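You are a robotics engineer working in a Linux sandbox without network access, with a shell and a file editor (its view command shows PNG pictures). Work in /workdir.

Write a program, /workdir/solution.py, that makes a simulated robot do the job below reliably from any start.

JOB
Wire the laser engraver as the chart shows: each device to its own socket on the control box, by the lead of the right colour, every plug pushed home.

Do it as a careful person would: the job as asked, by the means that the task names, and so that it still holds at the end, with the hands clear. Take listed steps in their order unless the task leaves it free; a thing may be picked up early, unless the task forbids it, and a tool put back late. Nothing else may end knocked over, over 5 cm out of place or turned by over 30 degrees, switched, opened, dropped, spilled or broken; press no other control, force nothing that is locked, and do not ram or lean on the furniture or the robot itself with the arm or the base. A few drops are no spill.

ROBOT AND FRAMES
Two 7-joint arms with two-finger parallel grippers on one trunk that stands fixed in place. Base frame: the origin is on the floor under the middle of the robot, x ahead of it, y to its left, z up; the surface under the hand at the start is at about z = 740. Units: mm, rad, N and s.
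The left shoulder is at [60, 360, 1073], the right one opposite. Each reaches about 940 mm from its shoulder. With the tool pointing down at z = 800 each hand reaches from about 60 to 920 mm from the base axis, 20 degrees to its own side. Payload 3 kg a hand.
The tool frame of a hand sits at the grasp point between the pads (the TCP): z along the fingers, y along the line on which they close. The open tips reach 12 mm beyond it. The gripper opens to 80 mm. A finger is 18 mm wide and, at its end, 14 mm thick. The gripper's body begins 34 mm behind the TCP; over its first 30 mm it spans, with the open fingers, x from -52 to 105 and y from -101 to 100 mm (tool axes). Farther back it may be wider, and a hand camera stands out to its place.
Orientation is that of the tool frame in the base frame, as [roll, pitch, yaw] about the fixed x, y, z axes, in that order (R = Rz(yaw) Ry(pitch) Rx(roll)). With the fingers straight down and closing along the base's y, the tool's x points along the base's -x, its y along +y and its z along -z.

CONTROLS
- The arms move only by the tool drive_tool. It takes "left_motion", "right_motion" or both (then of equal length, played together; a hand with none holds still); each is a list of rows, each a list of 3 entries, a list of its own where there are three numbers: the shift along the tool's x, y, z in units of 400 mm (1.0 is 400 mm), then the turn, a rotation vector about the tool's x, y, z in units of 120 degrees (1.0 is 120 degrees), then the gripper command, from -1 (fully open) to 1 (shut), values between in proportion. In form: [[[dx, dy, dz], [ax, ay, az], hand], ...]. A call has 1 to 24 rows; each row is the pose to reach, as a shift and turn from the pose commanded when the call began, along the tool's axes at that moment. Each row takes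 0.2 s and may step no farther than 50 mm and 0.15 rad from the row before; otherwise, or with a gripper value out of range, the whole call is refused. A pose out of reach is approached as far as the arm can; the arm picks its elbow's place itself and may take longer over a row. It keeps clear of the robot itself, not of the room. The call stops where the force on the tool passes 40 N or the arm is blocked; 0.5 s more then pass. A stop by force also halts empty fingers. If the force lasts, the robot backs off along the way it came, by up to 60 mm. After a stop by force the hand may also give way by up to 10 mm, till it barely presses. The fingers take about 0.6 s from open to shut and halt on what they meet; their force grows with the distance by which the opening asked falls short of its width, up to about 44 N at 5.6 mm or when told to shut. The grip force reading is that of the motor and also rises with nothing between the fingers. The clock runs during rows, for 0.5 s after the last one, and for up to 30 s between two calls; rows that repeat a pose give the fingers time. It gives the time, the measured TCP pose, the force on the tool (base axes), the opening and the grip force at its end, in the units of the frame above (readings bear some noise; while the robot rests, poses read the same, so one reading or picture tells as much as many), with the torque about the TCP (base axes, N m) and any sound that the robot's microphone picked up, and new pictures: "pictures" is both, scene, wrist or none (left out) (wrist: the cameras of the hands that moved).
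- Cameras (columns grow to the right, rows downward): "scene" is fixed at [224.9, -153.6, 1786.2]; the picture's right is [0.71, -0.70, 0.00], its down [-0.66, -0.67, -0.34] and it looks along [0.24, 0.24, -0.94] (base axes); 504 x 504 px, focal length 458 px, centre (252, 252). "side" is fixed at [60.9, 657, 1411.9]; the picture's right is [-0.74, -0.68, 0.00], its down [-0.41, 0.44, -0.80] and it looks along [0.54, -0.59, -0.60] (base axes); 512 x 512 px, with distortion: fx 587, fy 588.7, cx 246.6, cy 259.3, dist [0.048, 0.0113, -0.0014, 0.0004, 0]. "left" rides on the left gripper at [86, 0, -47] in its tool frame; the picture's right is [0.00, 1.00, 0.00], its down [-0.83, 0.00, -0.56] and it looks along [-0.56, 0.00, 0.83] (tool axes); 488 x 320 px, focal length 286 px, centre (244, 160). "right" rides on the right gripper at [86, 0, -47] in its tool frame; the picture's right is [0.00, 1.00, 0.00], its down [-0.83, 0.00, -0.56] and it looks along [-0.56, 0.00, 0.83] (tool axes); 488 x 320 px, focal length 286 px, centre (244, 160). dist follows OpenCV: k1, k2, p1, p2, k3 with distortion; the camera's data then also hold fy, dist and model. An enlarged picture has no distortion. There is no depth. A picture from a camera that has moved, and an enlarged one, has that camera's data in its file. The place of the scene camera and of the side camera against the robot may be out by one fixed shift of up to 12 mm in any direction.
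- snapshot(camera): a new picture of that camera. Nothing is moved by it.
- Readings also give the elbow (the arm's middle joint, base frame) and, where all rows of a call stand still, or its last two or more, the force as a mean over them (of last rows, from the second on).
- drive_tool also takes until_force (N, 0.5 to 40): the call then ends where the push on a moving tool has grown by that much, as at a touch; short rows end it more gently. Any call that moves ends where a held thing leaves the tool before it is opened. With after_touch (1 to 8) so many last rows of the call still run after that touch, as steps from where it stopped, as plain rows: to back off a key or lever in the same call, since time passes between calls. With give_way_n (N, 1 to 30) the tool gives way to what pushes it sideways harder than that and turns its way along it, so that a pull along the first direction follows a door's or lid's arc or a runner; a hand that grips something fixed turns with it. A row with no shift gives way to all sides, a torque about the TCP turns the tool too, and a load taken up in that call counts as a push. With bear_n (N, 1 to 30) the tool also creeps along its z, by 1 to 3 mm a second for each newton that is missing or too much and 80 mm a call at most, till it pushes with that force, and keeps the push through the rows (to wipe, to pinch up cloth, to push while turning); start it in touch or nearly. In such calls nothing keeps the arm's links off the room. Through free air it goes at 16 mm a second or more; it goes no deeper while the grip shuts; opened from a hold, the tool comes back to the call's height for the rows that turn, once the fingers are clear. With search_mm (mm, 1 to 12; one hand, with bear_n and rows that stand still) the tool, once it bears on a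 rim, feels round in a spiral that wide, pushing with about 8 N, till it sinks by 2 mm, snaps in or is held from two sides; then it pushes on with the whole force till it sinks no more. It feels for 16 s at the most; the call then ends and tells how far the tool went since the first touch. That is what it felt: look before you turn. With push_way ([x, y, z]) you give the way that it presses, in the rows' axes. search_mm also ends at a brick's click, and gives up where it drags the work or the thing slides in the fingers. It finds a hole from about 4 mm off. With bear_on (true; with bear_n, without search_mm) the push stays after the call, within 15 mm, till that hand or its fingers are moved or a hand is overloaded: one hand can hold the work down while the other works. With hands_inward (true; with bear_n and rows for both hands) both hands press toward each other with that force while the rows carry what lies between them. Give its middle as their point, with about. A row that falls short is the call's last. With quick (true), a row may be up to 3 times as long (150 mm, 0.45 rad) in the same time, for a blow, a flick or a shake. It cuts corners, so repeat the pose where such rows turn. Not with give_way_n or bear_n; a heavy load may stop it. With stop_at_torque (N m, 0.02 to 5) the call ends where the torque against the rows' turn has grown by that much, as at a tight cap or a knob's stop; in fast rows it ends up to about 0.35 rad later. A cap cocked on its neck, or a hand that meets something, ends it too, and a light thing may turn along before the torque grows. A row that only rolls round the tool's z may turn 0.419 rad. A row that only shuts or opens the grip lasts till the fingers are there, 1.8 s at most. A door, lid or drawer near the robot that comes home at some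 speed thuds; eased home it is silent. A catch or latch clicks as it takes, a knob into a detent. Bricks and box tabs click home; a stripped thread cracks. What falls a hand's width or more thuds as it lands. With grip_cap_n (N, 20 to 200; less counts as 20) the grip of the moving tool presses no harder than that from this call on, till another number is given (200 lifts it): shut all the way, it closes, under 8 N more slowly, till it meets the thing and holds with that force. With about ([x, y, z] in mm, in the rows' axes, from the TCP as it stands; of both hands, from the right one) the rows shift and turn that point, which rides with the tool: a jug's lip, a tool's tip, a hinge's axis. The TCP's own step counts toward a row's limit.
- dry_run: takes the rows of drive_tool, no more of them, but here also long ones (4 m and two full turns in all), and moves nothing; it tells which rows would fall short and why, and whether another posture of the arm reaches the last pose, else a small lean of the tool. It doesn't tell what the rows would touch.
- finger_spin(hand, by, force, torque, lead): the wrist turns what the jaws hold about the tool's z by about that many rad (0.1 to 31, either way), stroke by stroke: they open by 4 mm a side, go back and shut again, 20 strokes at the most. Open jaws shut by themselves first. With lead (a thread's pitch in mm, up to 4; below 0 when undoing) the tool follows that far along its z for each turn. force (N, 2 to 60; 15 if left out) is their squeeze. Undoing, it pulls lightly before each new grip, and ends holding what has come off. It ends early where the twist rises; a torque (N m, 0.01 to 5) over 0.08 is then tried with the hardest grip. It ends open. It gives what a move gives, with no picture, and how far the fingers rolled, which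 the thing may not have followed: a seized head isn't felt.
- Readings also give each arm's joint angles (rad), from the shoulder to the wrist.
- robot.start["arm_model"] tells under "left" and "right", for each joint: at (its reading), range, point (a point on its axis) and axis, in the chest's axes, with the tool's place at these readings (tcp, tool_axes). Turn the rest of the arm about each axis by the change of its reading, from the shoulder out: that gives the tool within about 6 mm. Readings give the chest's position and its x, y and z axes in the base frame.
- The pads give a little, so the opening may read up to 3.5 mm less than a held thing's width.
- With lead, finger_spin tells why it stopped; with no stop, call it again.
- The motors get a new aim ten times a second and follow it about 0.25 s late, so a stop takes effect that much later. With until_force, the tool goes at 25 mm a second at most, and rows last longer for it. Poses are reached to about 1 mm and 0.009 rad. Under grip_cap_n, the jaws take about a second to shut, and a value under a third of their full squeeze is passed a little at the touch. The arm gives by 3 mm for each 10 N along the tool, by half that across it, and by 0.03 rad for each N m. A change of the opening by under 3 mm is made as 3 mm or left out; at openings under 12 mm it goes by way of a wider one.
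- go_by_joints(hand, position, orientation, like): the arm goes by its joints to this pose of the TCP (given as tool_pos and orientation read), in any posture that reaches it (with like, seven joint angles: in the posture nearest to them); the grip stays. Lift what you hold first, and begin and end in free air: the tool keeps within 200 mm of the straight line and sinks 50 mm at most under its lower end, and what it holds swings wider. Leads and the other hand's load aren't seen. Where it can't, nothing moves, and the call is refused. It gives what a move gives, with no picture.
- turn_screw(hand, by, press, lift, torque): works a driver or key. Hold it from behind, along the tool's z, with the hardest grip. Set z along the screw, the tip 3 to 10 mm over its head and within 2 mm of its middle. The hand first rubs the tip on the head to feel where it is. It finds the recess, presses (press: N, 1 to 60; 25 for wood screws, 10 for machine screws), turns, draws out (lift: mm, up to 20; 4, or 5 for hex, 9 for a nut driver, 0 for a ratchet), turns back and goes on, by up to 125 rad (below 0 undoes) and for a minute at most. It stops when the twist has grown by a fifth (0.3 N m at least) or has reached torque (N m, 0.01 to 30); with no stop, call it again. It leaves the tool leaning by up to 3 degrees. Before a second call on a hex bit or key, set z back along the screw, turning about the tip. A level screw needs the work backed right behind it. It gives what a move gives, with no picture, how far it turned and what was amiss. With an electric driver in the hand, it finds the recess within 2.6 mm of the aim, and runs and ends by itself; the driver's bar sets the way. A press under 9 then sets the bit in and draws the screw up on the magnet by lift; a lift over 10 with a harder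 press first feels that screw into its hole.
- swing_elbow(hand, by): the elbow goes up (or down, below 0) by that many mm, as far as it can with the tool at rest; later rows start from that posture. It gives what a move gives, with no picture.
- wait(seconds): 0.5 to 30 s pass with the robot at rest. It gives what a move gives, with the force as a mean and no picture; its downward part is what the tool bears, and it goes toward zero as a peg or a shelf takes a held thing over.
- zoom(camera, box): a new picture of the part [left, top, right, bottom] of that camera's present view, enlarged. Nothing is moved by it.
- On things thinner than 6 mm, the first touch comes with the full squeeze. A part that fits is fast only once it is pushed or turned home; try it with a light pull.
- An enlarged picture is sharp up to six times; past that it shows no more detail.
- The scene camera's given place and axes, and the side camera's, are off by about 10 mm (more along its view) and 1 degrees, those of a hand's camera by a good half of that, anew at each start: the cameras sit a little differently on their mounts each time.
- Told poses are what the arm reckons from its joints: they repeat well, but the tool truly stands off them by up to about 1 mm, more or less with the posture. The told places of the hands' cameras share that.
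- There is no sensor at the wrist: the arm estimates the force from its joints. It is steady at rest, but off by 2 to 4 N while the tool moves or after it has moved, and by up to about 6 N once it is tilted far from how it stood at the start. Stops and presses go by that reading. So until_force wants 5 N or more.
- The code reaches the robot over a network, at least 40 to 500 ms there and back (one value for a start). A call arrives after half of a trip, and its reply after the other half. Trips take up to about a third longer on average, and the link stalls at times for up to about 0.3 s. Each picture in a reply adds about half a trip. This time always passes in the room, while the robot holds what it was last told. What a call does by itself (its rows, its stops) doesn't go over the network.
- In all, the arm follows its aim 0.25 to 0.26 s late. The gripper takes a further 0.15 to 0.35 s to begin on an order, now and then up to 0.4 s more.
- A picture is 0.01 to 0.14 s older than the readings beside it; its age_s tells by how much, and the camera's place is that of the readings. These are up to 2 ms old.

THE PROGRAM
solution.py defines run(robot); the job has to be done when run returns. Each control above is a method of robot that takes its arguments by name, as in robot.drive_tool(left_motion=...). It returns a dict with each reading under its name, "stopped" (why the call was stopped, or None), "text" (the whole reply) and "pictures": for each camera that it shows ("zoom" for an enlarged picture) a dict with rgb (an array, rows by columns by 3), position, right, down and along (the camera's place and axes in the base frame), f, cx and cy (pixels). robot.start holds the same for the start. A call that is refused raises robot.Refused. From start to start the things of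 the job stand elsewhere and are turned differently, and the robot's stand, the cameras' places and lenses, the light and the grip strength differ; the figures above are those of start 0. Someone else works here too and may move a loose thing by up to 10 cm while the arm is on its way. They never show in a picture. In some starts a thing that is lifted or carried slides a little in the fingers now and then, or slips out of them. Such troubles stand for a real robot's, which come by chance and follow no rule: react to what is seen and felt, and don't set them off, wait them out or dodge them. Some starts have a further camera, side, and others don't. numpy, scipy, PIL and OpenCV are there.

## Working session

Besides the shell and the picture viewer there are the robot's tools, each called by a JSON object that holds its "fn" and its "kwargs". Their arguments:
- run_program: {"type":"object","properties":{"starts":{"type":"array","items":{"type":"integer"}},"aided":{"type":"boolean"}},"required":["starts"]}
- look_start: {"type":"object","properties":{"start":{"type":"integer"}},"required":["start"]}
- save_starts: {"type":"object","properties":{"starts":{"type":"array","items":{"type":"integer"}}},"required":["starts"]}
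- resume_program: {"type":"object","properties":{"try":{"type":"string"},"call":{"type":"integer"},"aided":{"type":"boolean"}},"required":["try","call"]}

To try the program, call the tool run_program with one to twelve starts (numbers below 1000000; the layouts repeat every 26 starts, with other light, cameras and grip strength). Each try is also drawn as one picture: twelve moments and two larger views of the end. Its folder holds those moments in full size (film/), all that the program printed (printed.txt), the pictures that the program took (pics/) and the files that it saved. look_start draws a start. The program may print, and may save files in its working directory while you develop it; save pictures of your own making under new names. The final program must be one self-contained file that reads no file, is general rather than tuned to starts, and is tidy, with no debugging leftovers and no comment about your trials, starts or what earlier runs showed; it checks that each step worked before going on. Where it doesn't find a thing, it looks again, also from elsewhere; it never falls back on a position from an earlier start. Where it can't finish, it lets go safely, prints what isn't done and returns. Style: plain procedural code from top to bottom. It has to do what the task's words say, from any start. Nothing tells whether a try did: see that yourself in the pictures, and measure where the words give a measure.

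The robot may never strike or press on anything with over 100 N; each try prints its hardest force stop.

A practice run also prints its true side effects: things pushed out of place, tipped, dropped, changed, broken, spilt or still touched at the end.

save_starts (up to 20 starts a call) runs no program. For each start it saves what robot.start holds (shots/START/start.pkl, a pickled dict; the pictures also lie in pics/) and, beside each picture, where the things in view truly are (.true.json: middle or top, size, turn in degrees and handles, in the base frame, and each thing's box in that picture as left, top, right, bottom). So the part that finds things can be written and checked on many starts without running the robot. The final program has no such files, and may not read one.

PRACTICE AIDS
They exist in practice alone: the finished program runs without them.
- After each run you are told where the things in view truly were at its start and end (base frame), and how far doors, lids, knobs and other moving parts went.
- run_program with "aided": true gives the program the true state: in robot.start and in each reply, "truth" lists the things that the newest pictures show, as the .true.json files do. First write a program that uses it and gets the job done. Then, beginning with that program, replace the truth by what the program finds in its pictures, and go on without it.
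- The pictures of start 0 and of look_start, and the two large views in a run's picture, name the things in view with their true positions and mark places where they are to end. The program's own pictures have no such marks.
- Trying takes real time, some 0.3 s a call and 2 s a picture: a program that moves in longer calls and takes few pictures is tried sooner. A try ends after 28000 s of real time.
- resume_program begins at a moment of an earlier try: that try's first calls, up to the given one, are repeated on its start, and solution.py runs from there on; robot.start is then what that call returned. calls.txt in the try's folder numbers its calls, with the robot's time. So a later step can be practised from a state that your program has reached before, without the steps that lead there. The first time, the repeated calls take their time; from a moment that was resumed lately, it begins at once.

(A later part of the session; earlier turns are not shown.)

```bash
cd /workdir && python3 brief.py $(ls runs | grep ^025 | sort -V)
```

```text
== 025_start3
#60 blue(67,30,-120d,0.72) pinch put[-88,28]g36.6
#77 blue(70,32,-120d,0.69) pinch-16 put[-77,42]g27.1
#94 blue(141,70,-120d,0.70) pinch put[-20,14]g27.1
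#111 blue(162,81,-120d,0.71) grip g12.9/9.0 | AIR-dev snap d7.5
#134 blue(118,86,-70d,0.69) grip g13.2/7.3 g12.5/14.2 g12.9/11.6 | AIR-box None d3.8 [13.3 1.4 1.5] push:snap
#170 orange(29,-129,110d,0.64) pinch put[-91,35]g29.4
#187 orange(121,-100,110d,0.57) pinch STOP#191[1,0,6]
#197 orange(87,-99,80d,0.58) pinch STOP#201[1,-1,5]
#207 orange(87,-100,80d,0.58) pinch-16 STOP#211[1,-1,6]
#217 orange(126,-100,120d,0.54) grip g13.2/8.2 g13.2/9.0 | Y-dev snap d5.4
#245 orange(84,-104,50d,0.62) grip g13.2/7.9 g12.9/7.6 g12.5/14.2 g12.5/14.0 no grip 27.70
#277 orange(81,-103,50d,0.55) pinch put[-39,21]g28.7
#295 red(177,0,-80d,0.71) grip g12.9/10.0 | POWER-dev snap d7.3
#318 red(219,-10,-70d,0.68) grip g12.9/9.4 | POWER-box snap d5.9
#342 white(106,-152,90d,0.82) pinch put[-99,0]g27.1
#359 white(201,-152,110d,0.78) grip g12.9/9.2 | LASER-dev snap d6.8
#382 white(142,-133,80d,0.57) pinch put[-27,14]g27.1
#399 white(167,-119,70d,0.75) grip g12.9/10.0 | LASER-box snap d7.6
#423 green(255,105,-100d,0.69) grip g13.2/10.3 OFF[-33.1, 1.2, 3.3]t90 | FAN-dev snap d9.4
#446 green(295,114,-120d,0.71) grip g13.2/7.4 g12.5/15.3 g12.9/11.2 | FAN-box snap d5.5 MISS#485[-6,-20,-1]
  survey#494 9 yellow(308,8,90d,0.70) yellow(266,8,90d,0.69) orange(122,-114,50d,0.24)
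#494 orange(122,-114,50d,0.24) grip-16 hover:none hover:none g12.9/9.3 | Y-box snap d5.9 STOP#517[21,0,-44] CAUGHT [0.3, 1.9, -2.3]
#548 yellow(266,7,90d,0.69) grip g12.9/7.9 g12.5/14.1 g12.9/10.7 | X-dev snap d7.7
#581 yellow(299,-33,110d,0.68) grip g12.9/9.2 | X-box snap d6.2 MISS#615[-13,-18,2]
== 025_start6
#60 blue(41,41,-110d,0.73) pinch put[-78,49]g27.0
#77 blue(116,91,-110d,0.68) pinch put[-24,7]g30.6
#94 blue(89,93,-80d,0.66) pinch put[-72,14]g27.7
#111 blue(86,96,-90d,0.68) pinch-16 put[-75,14]g27.0 STOP#121[1,0,12] put[-33,49]g17.6
#132 blue(119,98,-70d,0.64) pinch-16 put[-1,-49]g29.5
#149 blue(118,50,-70d,0.67) pinch put[-29,-49]g27.4
#166 blue(142,2,-90d,0.82) pinch put[-82,-21]g27.0
  survey#198 9 white(215,-71,70d,0.81) white(175,-84,70d,0.79) orange(46,-195,60d,0.73) orange(82,-173,60d,0.72) yellow(245,-183,120d,0.70) yellow(283,-203,110d,0.37,cov)
#198 orange(46,-195,60d,0.73) pinch put[-74,56]g27.7
#215 orange(110,-142,70d,0.70) pinch put[-25,14]g27.0
#232 orange(131,-126,70d,0.67) grip g13.3/6.5 g12.6/13.9 g13.3/6.6 no grip 0.70
#260 orange(81,-164,30d,0.76) grip g13.3/6.8 g12.6/14.1 g12.6/14.3 g13.3/6.5 no grip 28.10
#292 orange(83,-165,30d,0.70) grip-16 g13.3/6.7 g12.6/14.3 g12.6/14.0 g13.0/9.7 | Y-dev snap d6.0
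#330 orange(134,-113,110d,0.62) grip-16 g13.3/6.6 STOP#342[0,-1,23] g13.3/6.4 no grip 0.70
  survey#367 9 orange(136,-109,110d,0.56)
#367 orange(136,-109,110d,0.56) pinch put[-21,-35]g27.7
  survey#391 5 red(204,28,-50d,0.70) green(300,65,-80d,0.70) red(171,55,-50d,0.68) green(256,73,-80d,0.67) blue(244,-18,-110d,0.59) blue(226,-16,-90d,0.58)
#391 red(171,55,-50d,0.68) grip g13.3/6.6 g12.6/14.1 g12.6/13.8 g13.3/6.5 no grip 28.10
#423 red(168,57,-50d,0.66) grip-16 g13.3/6.5 g12.6/13.9 g12.6/13.8 g13.3/7.3 no grip 28.10
#455 red(167,59,-50d,0.62) pinch put[25,21]g26.3
#472 red(164,47,-50d,0.56) pinch-16 put[22,21]g27.0
#489 red(140,70,-40d,0.72) grip g13.3/6.5 g12.6/14.1 g12.6/13.9 g13.3/6.6 no grip 28.10
#521 red(140,71,-40d,0.68) grip-16 g13.3/7.3 g12.6/13.7 g12.6/13.9 g13.0/8.0 no grip 28.10
#553 red(139,73,-40d,0.62) pinch put[-16,-21]g13.0
  survey#585 9 white(215,-71,70d,0.82) white(175,-85,70d,0.80) yellow(245,-183,120d,0.70) orange(146,-135,120d,0.64) yellow(283,-202,110d,0.40)
#585 orange(146,-135,120d,0.64) grip-16 g13.3/6.6 g12.6/13.8 g13.3/7.1 g12.6/13.4 | Y-box snap d7.9
  survey#630 5 red(204,29,-50d,0.70) green(300,65,-80d,0.69) green(257,71,-80d,0.67) blue(225,-16,-90d,0.64) blue(245,-18,-110d,0.63) red(154,50,-40d,0.55)
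#630 red(204,29,-50d,0.70) pinch put[62,70]g27.4
#647 red(134,103,-30d,0.67) grip g13.3/7.1 g12.6/14.1 g13.3/6.4 no grip 0.70
#677 red(137,106,-30d,0.66) grip-16 g9.7/9.7
#692 red(122,99,-30d,0.60) pinch put[0,28]g13.0
#709 red(117,128,-20d,0.67) grip g13.3/6.7 g12.6/13.8 g12.6/13.9 g13.3/6.6 no grip 28.10
#741 red(118,127,-20d,0.59) grip-16 g13.3/6.3 g12.6/13.7 g12.6/14.1 g13.3/7.0 no grip 28.10
#773 red(119,128,-10d,0.54) pinch put[-7,-28]g13.0
  survey#805 9 white(215,-71,70d,0.82) white(175,-85,70d,0.81) yellow(244,-183,120d,0.69) yellow(283,-202,110d,0.40,cov)
#805 white(175,-85,70d,0.81) grip g13.3/7.8 g12.6/14.0 g13.3/7.2 g12.6/14.5 no grip 27.70
#837 white(177,-87,70d,0.74) grip-16 g13.3/6.4 g12.6/14.0 g12.6/14.4 g13.3/6.4 no grip 28.10
#869 white(177,-87,70d,0.65) pinch put[43,-14]g27.0
#886 white(130,-102,60d,0.72) grip g13.3/6.9 g12.6/14.3 g13.3/6.7 no grip 0.00
#914 white(133,-107,60d,0.74) grip-16 g13.0/9.8 | LASER-dev snap d6.1
#937 white(216,-71,70d,0.75) grip g13.3/6.6 g12.6/14.1 g12.6/13.9 g13.3/6.4 no grip 28.10
#969 white(216,-72,70d,0.71) grip-16 g13.0/8.1 g12.6/13.6 g13.3/6.6 no grip 0.00
#1006 red(126,100,-20d,0.53) pinch-16 put[6,42]g13.0
#1023 red(119,143,0d,0.52) pinch-16 put[-2,-28]g13.0
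  survey#1054 9 red(147,48,-50d,0.68) red(119,117,-10d,0.44)
#1054 red(147,48,-50d,0.68) grip g13.3/6.4 g12.6/14.2 g12.6/14.0 g13.3/6.7 no grip 23.00
  survey#1100 9 red(147,50,-50d,0.62) red(118,116,-10d,0.48)
#1100 red(147,50,-50d,0.62) grip-16 g13.3/6.6 g12.6/14.0 g12.6/13.9 g13.3/6.7 no grip 23.00
  survey#1146 9 red(146,51,-50d,0.52) red(118,115,-10d,0.44)
#1146 red(146,51,-50d,0.52) pinch-16 put[26,14]g27.0
#1163 red(123,62,-40d,0.53) pinch-16 put[-3,-35]g13.0
#1180 red(125,26,-50d,0.69) grip g13.3/6.7 g12.6/14.1 g12.6/13.8 g13.3/6.2 no grip 28.10
#1213 white(234,-67,80d,0.62) pinch put[-26,7]g27.0
#1230 white(254,-61,90d,0.62) grip g13.3/6.6 g12.6/14.1 g12.6/14.5 g13.3/6.4 no grip 28.10
#1262 white(251,-67,90d,0.63) grip-16 g13.0/7.8 g12.6/13.9 g13.0/12.0 | LASER-box None d3.1 [15.6 -0.5 2.9] push:None | LASER-box None d4.5 [16.5 0.2 4.6] push:None put[39,0]g13.0
#1308 white(207,-61,90d,0.69) pinch put[-24,0]g27.0
#1325 white(234,-58,90d,0.71) grip-16 g13.0/9.8 | LASER-box snap d7.9
#1359 red(100,102,-10d,0.67) grip g13.3/6.5 g12.6/14.0 g13.3/7.4 no grip 0.00 UNTWIST True [-1.564, -0.449, 1.918, 2.2
#1388 red(100,110,0d,0.63) grip-16 g13.3/6.5 g12.6/14.1 g12.6/13.7 g13.3/6.6 no grip 28.10
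#1420 red(101,111,0d,0.60) pinch put[-19,-28]g13.0
#1437 red(120,76,-10d,0.54) grip-16 g13.3/7.8 g12.6/14.4 g13.3/7.3 g12.6/15.1 no grip 19.80
#1469 red(119,76,-20d,0.54) grip-16 g13.3/8.7 | POWER-dev snap d6.0
#1492 red(124,56,-90d,0.65) grip g13.3/6.5 g12.6/14.1 g12.6/14.1 g13.3/6.5 no grip 28.10
  survey#1538 9 red(123,58,-90d,0.37)
#1538 red(123,58,-90d,0.37) pinch-16 put[-30,-14]g27.0
  survey#1570 9 yellow(286,-205,110d,0.55) yellow(269,-205,110d,0.48)
#1570 yellow(269,-205,110d,0.48) pinch put[36,7]g40.0
  survey#1601 9 yellow(286,-205,110d,0.49) yellow(269,-202,110d,0.49)
#1601 yellow(269,-202,110d,0.49) pinch-16 put[31,14]g27.0
#1618 yellow(238,-189,110d,0.62) grip g13.3/7.0 g12.6/14.1 g12.6/13.8 g13.3/6.5 no grip 28.10
#1650 yellow(238,-185,120d,0.59) grip-16 g13.3/6.7 g12.6/14.1 g12.6/13.5 g13.0/10.9 | X-dev snap d8.3 UNTWIST True [-1.834, -0.752, 1.714, 2.2
#1689 yellow(302,-219,120d,0.65) grip g13.3/6.5 g12.6/14.4 g13.3/6.7 no grip 0.70
#1717 yellow(302,-217,120d,0.59) grip-16 g13.3/6.7 g12.6/13.6 g12.6/14.1 g13.3/8.3 no grip 28.10
#1749 yellow(300,-218,120d,0.55) pinch put[34,14]g27.0
#1781 blue(176,-1,-70d,0.72) pinch put[42,-7]g29.9
#1798 blue(138,-8,-90d,0.72) grip g13.3/6.6 g12.6/14.0 g13.3/8.3 g12.6/14.2 no grip 27.70
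#1830 blue(140,-7,-90d,0.64) grip-16 g13.3/6.4 g12.6/13.8 g13.3/6.7 g12.6/13.8 no grip 27.70
#1862 blue(140,-12,-90d,0.60) pinch-16 put[-21,-35]g27.0
#1879 blue(163,-45,-90d,0.73) pinch put[37,0]g27.0
#1896 blue(126,-44,-90d,0.70) grip g13.3/6.4 g12.6/14.2 g12.6/14.2 g13.0/8.4 no grip 28.10
#1928 blue(125,-40,-90d,0.63) grip-16 g13.3/6.7 g12.6/14.0 g13.0/13.8 g13.3/6.5 no grip 28.10
#1965 yellow(266,-202,120d,0.59) grip g13.3/6.7 g12.6/13.8 g12.6/13.9 g13.3/7.5 no grip 28.10
#2001 yellow(266,-200,110d,0.54) grip-16 g13.3/6.6 g12.6/14.3 g12.6/13.4 | X-box snap d9.9
== 025_start12
 MISS#41[-27,-35,0]
#60 blue(77,16,-80d,0.71) pinch put[-71,-49]g27.2
#77 blue(149,-32,-90d,0.75) pinch put[-26,0]g35.3
#94 blue(120,-20,-60d,0.63) pinch put[-70,-35]g27.2
#111 blue(193,-54,-60d,0.65) pinch put[30,21]g27.0
#128 blue(158,-31,-70d,0.64) grip g13.5/6.4 g13.1/13.4 | AIR-dev None d5.3 [14.9 0.5 3.4] push:None | AIR-dev None d7.6 [22.8 -1.4 7.7] push:None put[37,14]g13.1 STOP#162[0,0,5] put[-18,-42]g13.1 STOP#166[0,0,5] put[37,-42]g13.1 STOP#170[1,0,5]
#177 blue(125,-60,-70d,0.67) grip g13.5/11.1 | AIR-dev snap d8.1
#200 blue(222,87,-150d,0.70) pinch put[-26,28]g14.6
#218 orange(22,-107,100d,0.72) pinch put[-97,-7]g27.2
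#235 orange(115,-114,100d,0.67) grip g13.5/10.0 | Y-dev snap d8.1
#258 orange(64,-106,40d,0.68) pinch put[-55,35]g13.1
#275 orange(117,-69,60d,0.70) grip g13.3/11.1 | Y-box snap d7.6
  survey#305 5 red(199,24,-90d,0.74) red(166,39,-100d,0.72) green(291,42,-100d,0.72) green(253,39,-100d,0.69) blue(224,119,-160d,0.60)
#305 red(166,39,-100d,0.72) grip g13.1/11.0 | POWER-dev snap d7.2
#328 red(199,22,-80d,0.73) grip g13.5/11.2 | POWER-box snap d9.0
#352 white(180,-135,70d,0.72) grip g13.1/10.4 | LASER-dev snap d6.9
#375 white(214,-119,90d,0.82) grip g13.5/10.4 | LASER-box snap d8.3
#399 blue(153,138,-120d,0.65) grip no grip 4.60
#414 blue(123,127,-110d,0.63) grip g13.3/6.3 no grip 0.00
#434 blue(130,124,-120d,0.62) grip-16 g13.5/6.3 no grip 0.00
#452 blue(134,126,-120d,0.52) pinch put[-12,42]g27.2
#469 blue(143,143,-130d,0.53) grip-16 g13.5/9.9 | AIR-box snap d8.6
#493 yellow(273,-84,40d,0.67) grip g13.1/8.8 | X-dev snap d7.0
#516 yellow(300,-41,100d,0.68) grip g13.3/11.0 | X-box snap d9.8 MISS#546[-16,-35,5] MISS#548[-14,3,4]
#562 green(251,22,-110d,0.71) grip g13.1/11.1 | FAN-dev snap d7.1
#585 green(297,64,-130d,0.72) grip g13.5/11.2 | FAN-box snap d9.8 MISS#620[-18,-32,2] MISS#622[-17,8,2]
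== 025_start13
#60 blue(48,125,-120d,0.66) pinch put[-106,77]g27.0
#77 blue(151,201,-120d,0.62) grip g13.1/9.9 | AIR-dev snap d6.9
#100 blue(72,98,-50d,0.72) pinch put[-47,-28]g13.1
#117 blue(118,66,-70d,0.73) grip g13.1/8.1 g12.8/14.2 g13.1/8.9 | AIR-box snap d5.8
#153 orange(77,-130,80d,0.71) pinch put[-84,35]g27.0
#170 orange(162,-99,110d,0.71) grip g13.1/7.7 g12.8/14.1 g13.1/11.9 | Y-dev snap d7.4
#203 orange(129,-111,70d,0.69) grip g13.1/8.3 g12.8/14.7 g13.1/7.3 g12.8/14.0 no grip 27.80
#235 orange(126,-108,70d,0.63) grip-16 g13.1/9.3 | Y-box snap d6.1
#259 red(167,-7,-100d,0.73) grip g13.1/7.7 g12.8/13.8 g13.1/6.3 no grip 0.80
#287 red(170,-7,-100d,0.69) grip-16 g13.1/6.2 g12.8/13.8 g12.8/13.7 g13.1/10.6 | POWER-dev snap d7.4
#325 red(233,19,-90d,0.72) pinch put[42,0]g27.0
#342 red(189,20,-90d,0.76) grip g13.1/7.0 g12.8/14.7 g13.0/11.7 | POWER-box snap d7.0
  survey#390 9 white(189,-182,100d,0.85) yellow(243,-195,100d,0.68) yellow(285,-205,100d,0.65) white(110,-141,80d,0.47)
#390 white(110,-141,80d,0.47) pinch hover:none hover:none hover:none
  survey#415 9 white(190,-182,100d,0.85) white(109,-142,80d,0.42)
#415 white(109,-142,80d,0.42) pinch-16 hover:none hover:none hover:none
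  survey#440 9 white(190,-182,100d,0.84) white(189,-573,-90d,0.43)
#440 white(189,-573,-90d,0.43) grip hover:none hover:none
  survey#465 9 white(189,-182,100d,0.85) white(109,-141,80d,0.36)
#465 white(189,-182,100d,0.85) grip g13.1/9.7 | LASER-dev snap d5.8
#490 white(183,-326,-150d,0.59) grip no grip 0.60
  survey#519 9 white(190,-323,170d,0.41)
#519 white(190,-323,170d,0.41) grip-16 hover:none hover:none hover:none
  survey#546 9 white(189,-572,-90d,0.38)
#546 white(189,-572,-90d,0.38) grip-16 hover:none hover:none
#558 green(255,27,-60d,0.68) grip g13.1/9.9 | FAN-dev snap d6.2
#581 green(259,61,-110d,0.69) grip g13.1/9.4 | FAN-box snap d7.4
  survey#619 9 yellow(243,-194,110d,0.69) yellow(284,-205,110d,0.65) white(184,-323,-180d,0.39)
#619 white(184,-323,-180d,0.39) pinch put[1,56]g0.0
  survey#646 9 white(98,-572,-90d,0.42)
#646 white(98,-572,-90d,0.42) pinch hover:none put[-28,119]g0.0
  survey#677 9 white(194,-313,170d,0.32)
#677 white(194,-313,170d,0.32) pinch-16 put[11,56]g0.0
  survey#704 9 white(102,-572,-90d,0.38)
#704 white(102,-572,-90d,0.38) pinch-16 hover:none
  survey#729 9 white(44,52,-40d,0.43)
#729 white(44,52,-40d,0.43) pinch hover:none hover:none hover:none
  survey#754 9 white(108,-139,90d,0.34)
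#754 white(108,-139,90d,0.34) grip g13.0/9.0 OFF[-23.1, 2.8, 2.1]t101 | LASER-box None d5.1 [5. 2.1 -5.3] push:None | LASER-box None d8.8 [20.7 -3.4 3.2] push:None put[-33,0]g13.1 STOP#781[16,15,1] STOP#782[1,1,12] put[-82,14]g13.0 STOP#784[42,3,3] STOP#785[2,0,9] put[-19,49]g1.0
#794 white(190,-294,-150d,0.52) grip no grip 0.00
#831 white(82,-129,0d,0.71) grip g17.8/7.4 STOP#843[0,-1,25] g13.3/7.7 no grip 0.00 UNTWIST True [-1.785, -1.1, 1.803, 1.682
#855 white(86,-129,-10d,0.56) grip-16 g18.4/9.9
#870 white(90,-128,0d,0.66) pinch put[-30,49]g14.2
#887 white(125,-76,20d,0.63) grip g18.2/11.0
#902 white(126,-75,20d,0.55) grip-16 g17.8/8.5 g13.1/8.4 no grip 0.00
  survey#931 5 white(127,-74,20d,0.61)
#931 white(127,-74,20d,0.61) pinch put[-14,21]g14.6
#948 white(142,-55,30d,0.72) grip g18.2/11.3
#985 white(142,-55,30d,0.59) grip-16 g13.4/7.5 g12.8/14.4 g13.1/7.4 no grip 0.00
  survey#1019 5 white(137,-59,30d,0.58)
#1019 white(137,-59,30d,0.58) pinch-16 put[-19,21]g14.6
  survey#1042 5 white(153,-53,30d,0.65)
#1042 white(153,-53,30d,0.65) pinch-16 put[-16,21]g14.6
#1059 white(164,-54,40d,0.59) grip g13.4/7.5 g13.1/12.6 | LASER-box snap d6.8
#1111 yellow(244,-196,100d,0.58) grip g13.1/7.0 g12.8/13.8 g12.8/13.8 g13.1/6.6 no grip 28.20
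#1143 yellow(242,-193,100d,0.55) grip-16 g13.1/9.8 | X-dev snap d7.4
#1166 yellow(304,-214,110d,0.64) grip g13.1/7.3 g12.8/14.9 g13.1/7.2 g12.8/14.6 no grip 27.80
#1198 yellow(304,-211,110d,0.58) grip-16 g13.1/9.8 | X-box snap d6.9
== 025_start14
#60 blue(80,103,-120d,0.70) pinch put[-38,70]g26.9 STOP#70[0,0,14] put[-87,35]g26.9
#81 blue(168,137,-110d,0.69) grip g13.3/10.2 | AIR-dev snap d5.7
#104 blue(104,85,-60d,0.71) grip g13.3/10.8 | AIR-box snap d5.6
#128 orange(92,-126,70d,0.74) pinch put[-84,35]g26.9
#145 orange(162,-97,90d,0.71) grip g13.3/9.4 | Y-dev snap d7.7
#168 orange(120,-99,50d,0.68) grip g13.3/10.0 | Y-box snap d6.0
#192 red(121,-11,-90d,0.69) grip g13.3/11.2 | POWER-dev snap d5.9
#215 red(189,6,-90d,0.77) grip g13.3/9.4 | POWER-box snap d6.6 MISS#244[-3,-15,0]
  survey#253 9 white(198,-168,50d,0.80) yellow(263,-90,40d,0.70) yellow(286,-60,50d,0.69) white(158,-190,60d,0.43,cov)
#253 white(198,-168,50d,0.80) grip g13.3/8.0 g12.9/13.8 g13.3/6.5 g12.9/14.4 no grip 27.70
#287 white(155,-194,60d,0.53) grip
#299 white(155,-198,50d,0.57) grip-16 g13.3/10.6 | LASER-dev snap d7.1
#322 white(195,-150,90d,0.77) grip-16 g13.3/10.1 | LASER-box snap d7.0
#346 green(242,52,-80d,0.70) grip g13.3/10.6 | FAN-dev snap d5.8
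#369 green(283,55,-130d,0.67) grip g13.3/10.5 | FAN-box snap d7.0
#393 yellow(263,-90,40d,0.68) grip g13.3/8.6 | X-dev snap d6.8
#416 yellow(301,-38,100d,0.70) grip g13.3/10.7 | X-box snap d7.0
== 025_start15
#60 blue(64,39,-100d,0.73) pinch put[-90,14]g27.0
#77 blue(154,54,-100d,0.72) pinch put[-29,-7]g27.0
#94 blue(180,48,-110d,0.66) grip g13.3/6.1 g12.6/13.0 | AIR-dev snap d8.5
#122 blue(118,86,-60d,0.68) grip g13.0/7.3 g12.6/13.3 | AIR-box snap d8.7
#151 orange(46,-167,90d,0.72) pinch put[-73,49]g27.0
#168 orange(114,-119,90d,0.65) pinch put[-27,0]g27.0
#185 orange(135,-119,100d,0.68) grip g13.3/6.5 g12.6/14.0 g12.6/13.9 g13.3/7.7 no grip 23.00
#217 orange(88,-130,60d,0.70) pinch put[-32,63]g27.0
#234 orange(120,-68,60d,0.69) pinch put[-1,49]g27.0
#251 orange(119,-18,60d,0.70) pinch put[-9,49]g27.0
#268 orange(125,29,70d,0.65) grip g13.3/6.5 g12.6/13.7 g12.6/14.1 g13.3/6.5 no grip 23.00
#301 red(209,-11,-90d,0.74) grip g13.3/5.9 no grip 0.00
#319 red(209,-10,-90d,0.70) grip-16 g13.3/6.1 no grip 0.00
#337 red(209,-10,-90d,0.63) pinch put[33,-7]g27.0
#354 red(176,-15,-90d,0.69) pinch put[-28,-14]g27.0
#371 red(204,-28,-80d,0.55) pinch-16 put[28,14]g27.0
#388 red(177,-13,-80d,0.65) pinch-16 put[-20,-21]g27.0
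#405 red(197,-34,-80d,0.67) grip g13.3/6.1 g12.6/13.4 | POWER-dev snap d8.2
#434 orange(118,38,60d,0.62) pinch put[-64,49]g27.0
#451 orange(184,86,60d,0.70) pinch put[28,-14]g29.5
#468 orange(151,71,60d,0.65) grip g13.3/6.6 g12.6/14.4 g13.3/7.6 g12.6/14.4 no grip 27.70
#500 orange(152,68,50d,0.60) grip-16 g13.3/6.5 g12.6/14.1 g12.6/13.9 g13.3/6.5 no grip 28.10
#532 orange(153,65,50d,0.57) pinch put[17,-21]g27.0
#549 orange(135,47,40d,0.58) grip-16 g13.0/8.4 g12.6/14.2 g13.3/6.5 g12.6/14.9 no grip 27.70
#581 orange(135,46,40d,0.50) pinch-16 put[13,-28]g13.0
#599 green(258,73,-90d,0.69) grip g13.3/7.4 g13.0/13.0 OFF[-27.8, -0.0, 0.4]t90 | FAN-dev None d4.6 [11.9 -1.9 2.8] push:None | FAN-dev None d5.7 [13.6 -1.9 8.8] push:None put[33,-28]g12.6 STOP#633[0,-1,6] put[33,42]g12.6 STOP#637[0,-1,5] put[124,0]g12.6 STOP#641[1,0,5]
#648 green(132,75,-60d,0.69) grip g13.3/6.9 g12.6/13.7 g13.3/7.3 g12.6/14.0 no grip 27.70
#680 green(131,76,-60d,0.64) grip-16 g13.0/9.9 | FAN-dev snap d7.3
#703 green(282,84,-120d,0.68) grip g13.3/6.9 g12.6/13.9 g12.6/14.3 g13.3/6.8 no grip 28.10
#735 green(282,85,-130d,0.65) grip-16 g13.0/7.6 g12.6/14.2 g13.3/8.2 g12.6/14.6 no grip 27.70
#767 green(281,89,-130d,0.60) pinch put[28,-21]g27.0
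#784 green(239,64,-110d,0.70) grip g13.3/6.9 g12.6/13.9 g12.6/13.8 g13.3/6.9 no grip 28.10
#817 orange(116,19,20d,0.56) grip-16 g13.3/6.6 g12.6/14.4 g12.6/14.0 g13.3/6.4 no grip 28.10
#849 orange(117,18,20d,0.52) pinch-16 put[-11,28]g13.0
  survey#872 5 orange(184,79,90d,0.63) orange(127,45,30d,0.51)
#872 orange(184,79,90d,0.63) grip g13.0/7.7 g12.6/13.7 g13.3/6.3 g12.6/14.2 no grip 27.70
  survey#910 5 orange(182,77,90d,0.60) orange(128,45,30d,0.52)
#910 orange(182,77,90d,0.60) grip-16 g13.3/6.3 g12.6/14.0 g12.6/13.6 g13.0/7.8 no grip 28.10
  survey#956 9 orange(180,77,90d,0.54) orange(128,46,30d,0.49)
#956 orange(180,77,90d,0.54) pinch-16 put[-65,35]g27.0
#973 orange(245,112,90d,0.69) pinch put[47,-14]g27.0
  survey#1004 9 orange(157,53,20d,0.55) orange(192,95,70d,0.49)
#1004 orange(192,95,70d,0.49) pinch-16 put[-48,21]g27.0
#1034 green(238,63,-110d,0.64) pinch put[-29,7]g27.0 UNTWIST True [-1.061, -0.52, 1.754, 2.31
#1052 green(264,71,-110d,0.62) pinch put[46,0]g27.0
#1069 green(218,71,-100d,0.66) pinch put[-48,0]g27.0
#1086 green(266,71,-110d,0.58) pinch-16 put[48,0]g27.0
#1103 green(216,72,-110d,0.61) grip g13.0/9.7 | FAN-box snap d7.5
#1127 yellow(145,-167,90d,0.70) grip g13.3/6.3 g12.6/13.7 g12.6/13.8 g13.3/6.6 no grip 28.10
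#1159 yellow(145,-167,90d,0.70) grip-16 g13.3/6.5 g12.6/13.8 g12.6/13.8 g13.3/6.5 no grip 28.10
#1191 yellow(144,-167,90d,0.65) pinch put[24,0]g27.0
#1208 yellow(117,-167,90d,0.70) grip g13.3/6.3 g12.6/14.0 g12.6/14.1 g13.3/7.0 no grip 28.10
#1240 yellow(117,-169,80d,0.62) grip-16 g13.3/7.2 g12.6/13.9 g12.6/14.0 g13.3/6.5 no grip 28.10
#1272 yellow(116,-169,90d,0.59) pinch put[-24,-14]g27.0
#1289 yellow(140,-183,90d,0.56) pinch-16 put[20,7]g27.0 cord hover 258.78 276.03 -43.40 52 cord descend 259.67 279.27 -44.77 224 cord held 2.90
#1337 yellow(116,-177,90d,0.51) pinch-16 put[-25,-7]g36.0
  survey#1368 9 yellow(187,-162,90d,0.74) yellow(115,-175,80d,0.51)
#1368 yellow(187,-162,90d,0.74) grip g13.0/10.4 | X-dev snap d7.4
  survey#1405 9 yellow(109,-166,90d,0.51)
#1405 yellow(109,-166,90d,0.51) grip g13.3/6.2 g12.6/14.1 g12.6/14.1 g13.3/6.4 no grip 28.10
  survey#1451 9 yellow(108,-168,80d,0.44)
#1451 yellow(108,-168,80d,0.44) grip-16 g13.3/6.3 g12.6/13.9 g12.6/13.9 g13.3/6.4 no grip 28.10
  survey#1497 9 yellow(107,-168,80d,0.40)
#1497 yellow(107,-168,80d,0.40) pinch put[-27,7]g36.4
  survey#1528 9 yellow(105,-169,80d,0.36)
#1528 yellow(105,-169,80d,0.36) pinch-16 put[-29,7]g27.0
  survey#1559 9 yellow(133,-161,80d,0.39)
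#1559 yellow(133,-161,80d,0.39) pinch put[-14,56]g27.0
#1591 red(77,260,-40d,0.51) grip g13.3/6.9 g13.0/10.3 OFF[-25.1, -1.0, 0.7]t90 | POWER-box snap d7.3
#1620 yellow(146,-106,80d,0.71) grip g13.3/6.5 g12.6/14.2 g12.6/14.0 g13.3/6.4 no grip 28.10
#1652 yellow(146,-108,80d,0.70) grip-16 g13.3/6.3 g12.6/13.9 g12.6/14.1 g13.3/6.8 no grip 23.00
#1684 yellow(146,-110,80d,0.60) pinch put[26,-7]g27.0
#1701 yellow(119,-119,80d,0.68) grip g13.3/6.4 g12.6/13.6 g12.6/13.7 g13.0/10.8 | X-box snap d6.9
== 025_start16
#60 blue(58,119,-90d,0.72) pinch put[-61,49]g27.4 STOP#70[0,0,13] put[-110,7]g27.4
#81 blue(167,127,-90d,0.72) grip g12.9/9.4 | AIR-dev snap d6.1
#104 blue(75,96,-40d,0.72) grip g12.9/10.1 | AIR-box snap d8.0
#128 orange(47,-156,90d,0.72) pinch put[-72,42]g27.0
#147 orange(118,-115,80d,0.62) pinch put[-23,35]g27.4
#164 orange(132,-82,80d,0.70) grip g12.9/8.5 g12.9/12.5 | Y-dev snap d7.8
#192 orange(68,-110,40d,0.65) pinch put[-52,35]g12.9
#209 orange(114,-74,60d,0.69) grip g12.9/11.5 | Y-box snap d7.0
#233 red(106,9,-70d,0.69) grip g12.9/10.6 | POWER-dev snap d5.9
#256 red(154,6,-80d,0.70) grip g12.9/10.6 | POWER-box None d3.4 [16.9 0.4 2.6] STOP#273[-10,-1,1] push:None | POWER-box None d5.8 [18.2 1. 3.5] push:snap
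#286 white(216,-26,120d,0.81) grip g12.9/10.7 | LASER-dev snap d9.7
#309 white(273,-69,120d,0.82) grip g12.9/10.8 | LASER-box snap d7.0
#333 green(257,64,-60d,0.70) grip g12.9/10.6 | FAN-dev snap d6.2
#356 green(267,66,-110d,0.65) grip-16 g12.9/10.6 | FAN-box snap d6.8
#380 yellow(262,-134,90d,0.68) grip g12.9/10.8 | X-dev snap d6.1
#403 yellow(304,-131,100d,0.64) grip g12.9/11.3 | X-box snap d6.6
== 025_start17
 MISS#41[-28,-36,0]
  survey#74 9 red(211,32,-130d,0.71) red(173,17,-120d,0.71) green(275,138,-90d,0.67) green(233,143,-80d,0.67) blue(69,92,-100d,0.51) blue(55,82,-110d,0.45)
#74 blue(55,82,-110d,0.45) pinch put[-65,-14]g27.2
#91 blue(112,67,-110d,0.70) pinch put[-78,35]g27.1
#108 blue(182,102,-140d,0.68) grip g13.1/10.3 | AIR-dev snap d7.0
#131 blue(97,117,-50d,0.69) grip g13.2/6.9 g12.8/13.8 g12.8/13.3 | AIR-box snap d8.3
#165 orange(53,-60,60d,0.69) pinch put[-88,35]g29.2
#182 orange(139,-21,90d,0.75) grip g13.1/8.6 | Y-dev snap d6.7
#205 orange(84,-76,50d,0.69) grip g13.2/7.8 g12.8/14.6 g13.2/7.6 g12.8/14.8 no grip 27.80
#237 orange(83,-78,50d,0.63) grip-16 g13.2/7.5 g12.8/15.4 g13.1/9.0 | Y-box snap d7.4
#271 red(158,23,-150d,0.69) grip g13.3/6.5 g13.1/10.3 | POWER-dev snap d6.9
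#299 red(245,31,-120d,0.72) grip g13.1/9.4 | POWER-box snap d6.8
#323 white(203,-181,100d,0.54) grip
#338 white(209,-143,100d,0.77) pinch put[26,35]g27.1
#355 white(185,-108,100d,0.79) grip g13.2/6.8 g12.8/14.3 g13.1/11.6 OFF[-33.7, -0.4, 2.1]t90 | LASER-dev snap d7.1 MISS#385[-1,-13,-1]
#388 white(225,-141,100d,0.60) grip g13.1/11.0 | LASER-box snap d6.5
#412 green(234,144,-80d,0.62) grip g13.2/7.8 g12.8/14.3 g13.2/7.3 g12.8/14.1 no grip 27.80
#444 green(231,142,-90d,0.58) grip-16 g13.2/7.4 g12.8/14.3 g13.1/8.2 g12.8/14.8 no grip 27.80
#476 green(232,144,-90d,0.55) pinch put[34,0]g27.1
#493 green(189,144,-70d,0.69) grip g13.2/7.6 g12.8/14.6 g13.2/7.5 g12.8/15.2 no grip 27.80
#525 green(188,146,-70d,0.64) grip-16 g13.2/7.5 g12.8/14.5 g13.2/7.5 g12.8/14.2 no grip 27.80
#557 green(187,147,-80d,0.57) pinch put[-23,-7]g27.4
#574 green(211,142,-80d,0.65) grip g13.1/8.4 g12.8/14.6 g13.1/10.0 | FAN-dev snap d7.4
#608 yellow(257,-26,100d,0.71) grip g13.1/8.7 | X-dev snap d7.0 MISS#628[0,-18,-2]
#631 yellow(316,-42,110d,0.67) grip g13.2/7.4 g12.8/15.1 g13.1/10.6 | X-box snap d6.9 MISS#673[-25,-47,8] MISS#675[-25,-7,8]
  seat#676 LASER-box 44 [43] MISS#677[-25,-37,7]
  seat#678 LASER-box 43 [43] MISS#679[-22,21,6]
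  seat#680 LASER-box 42 [42] push:None
#702 green(274,132,-110d,0.66) grip g13.2/7.4 g12.8/14.3 g13.1/11.4 | FAN-box snap d6.7 MISS#747[-26,-41,10] MISS#749[-26,-1,9] MISS#751[-21,28,7]
```

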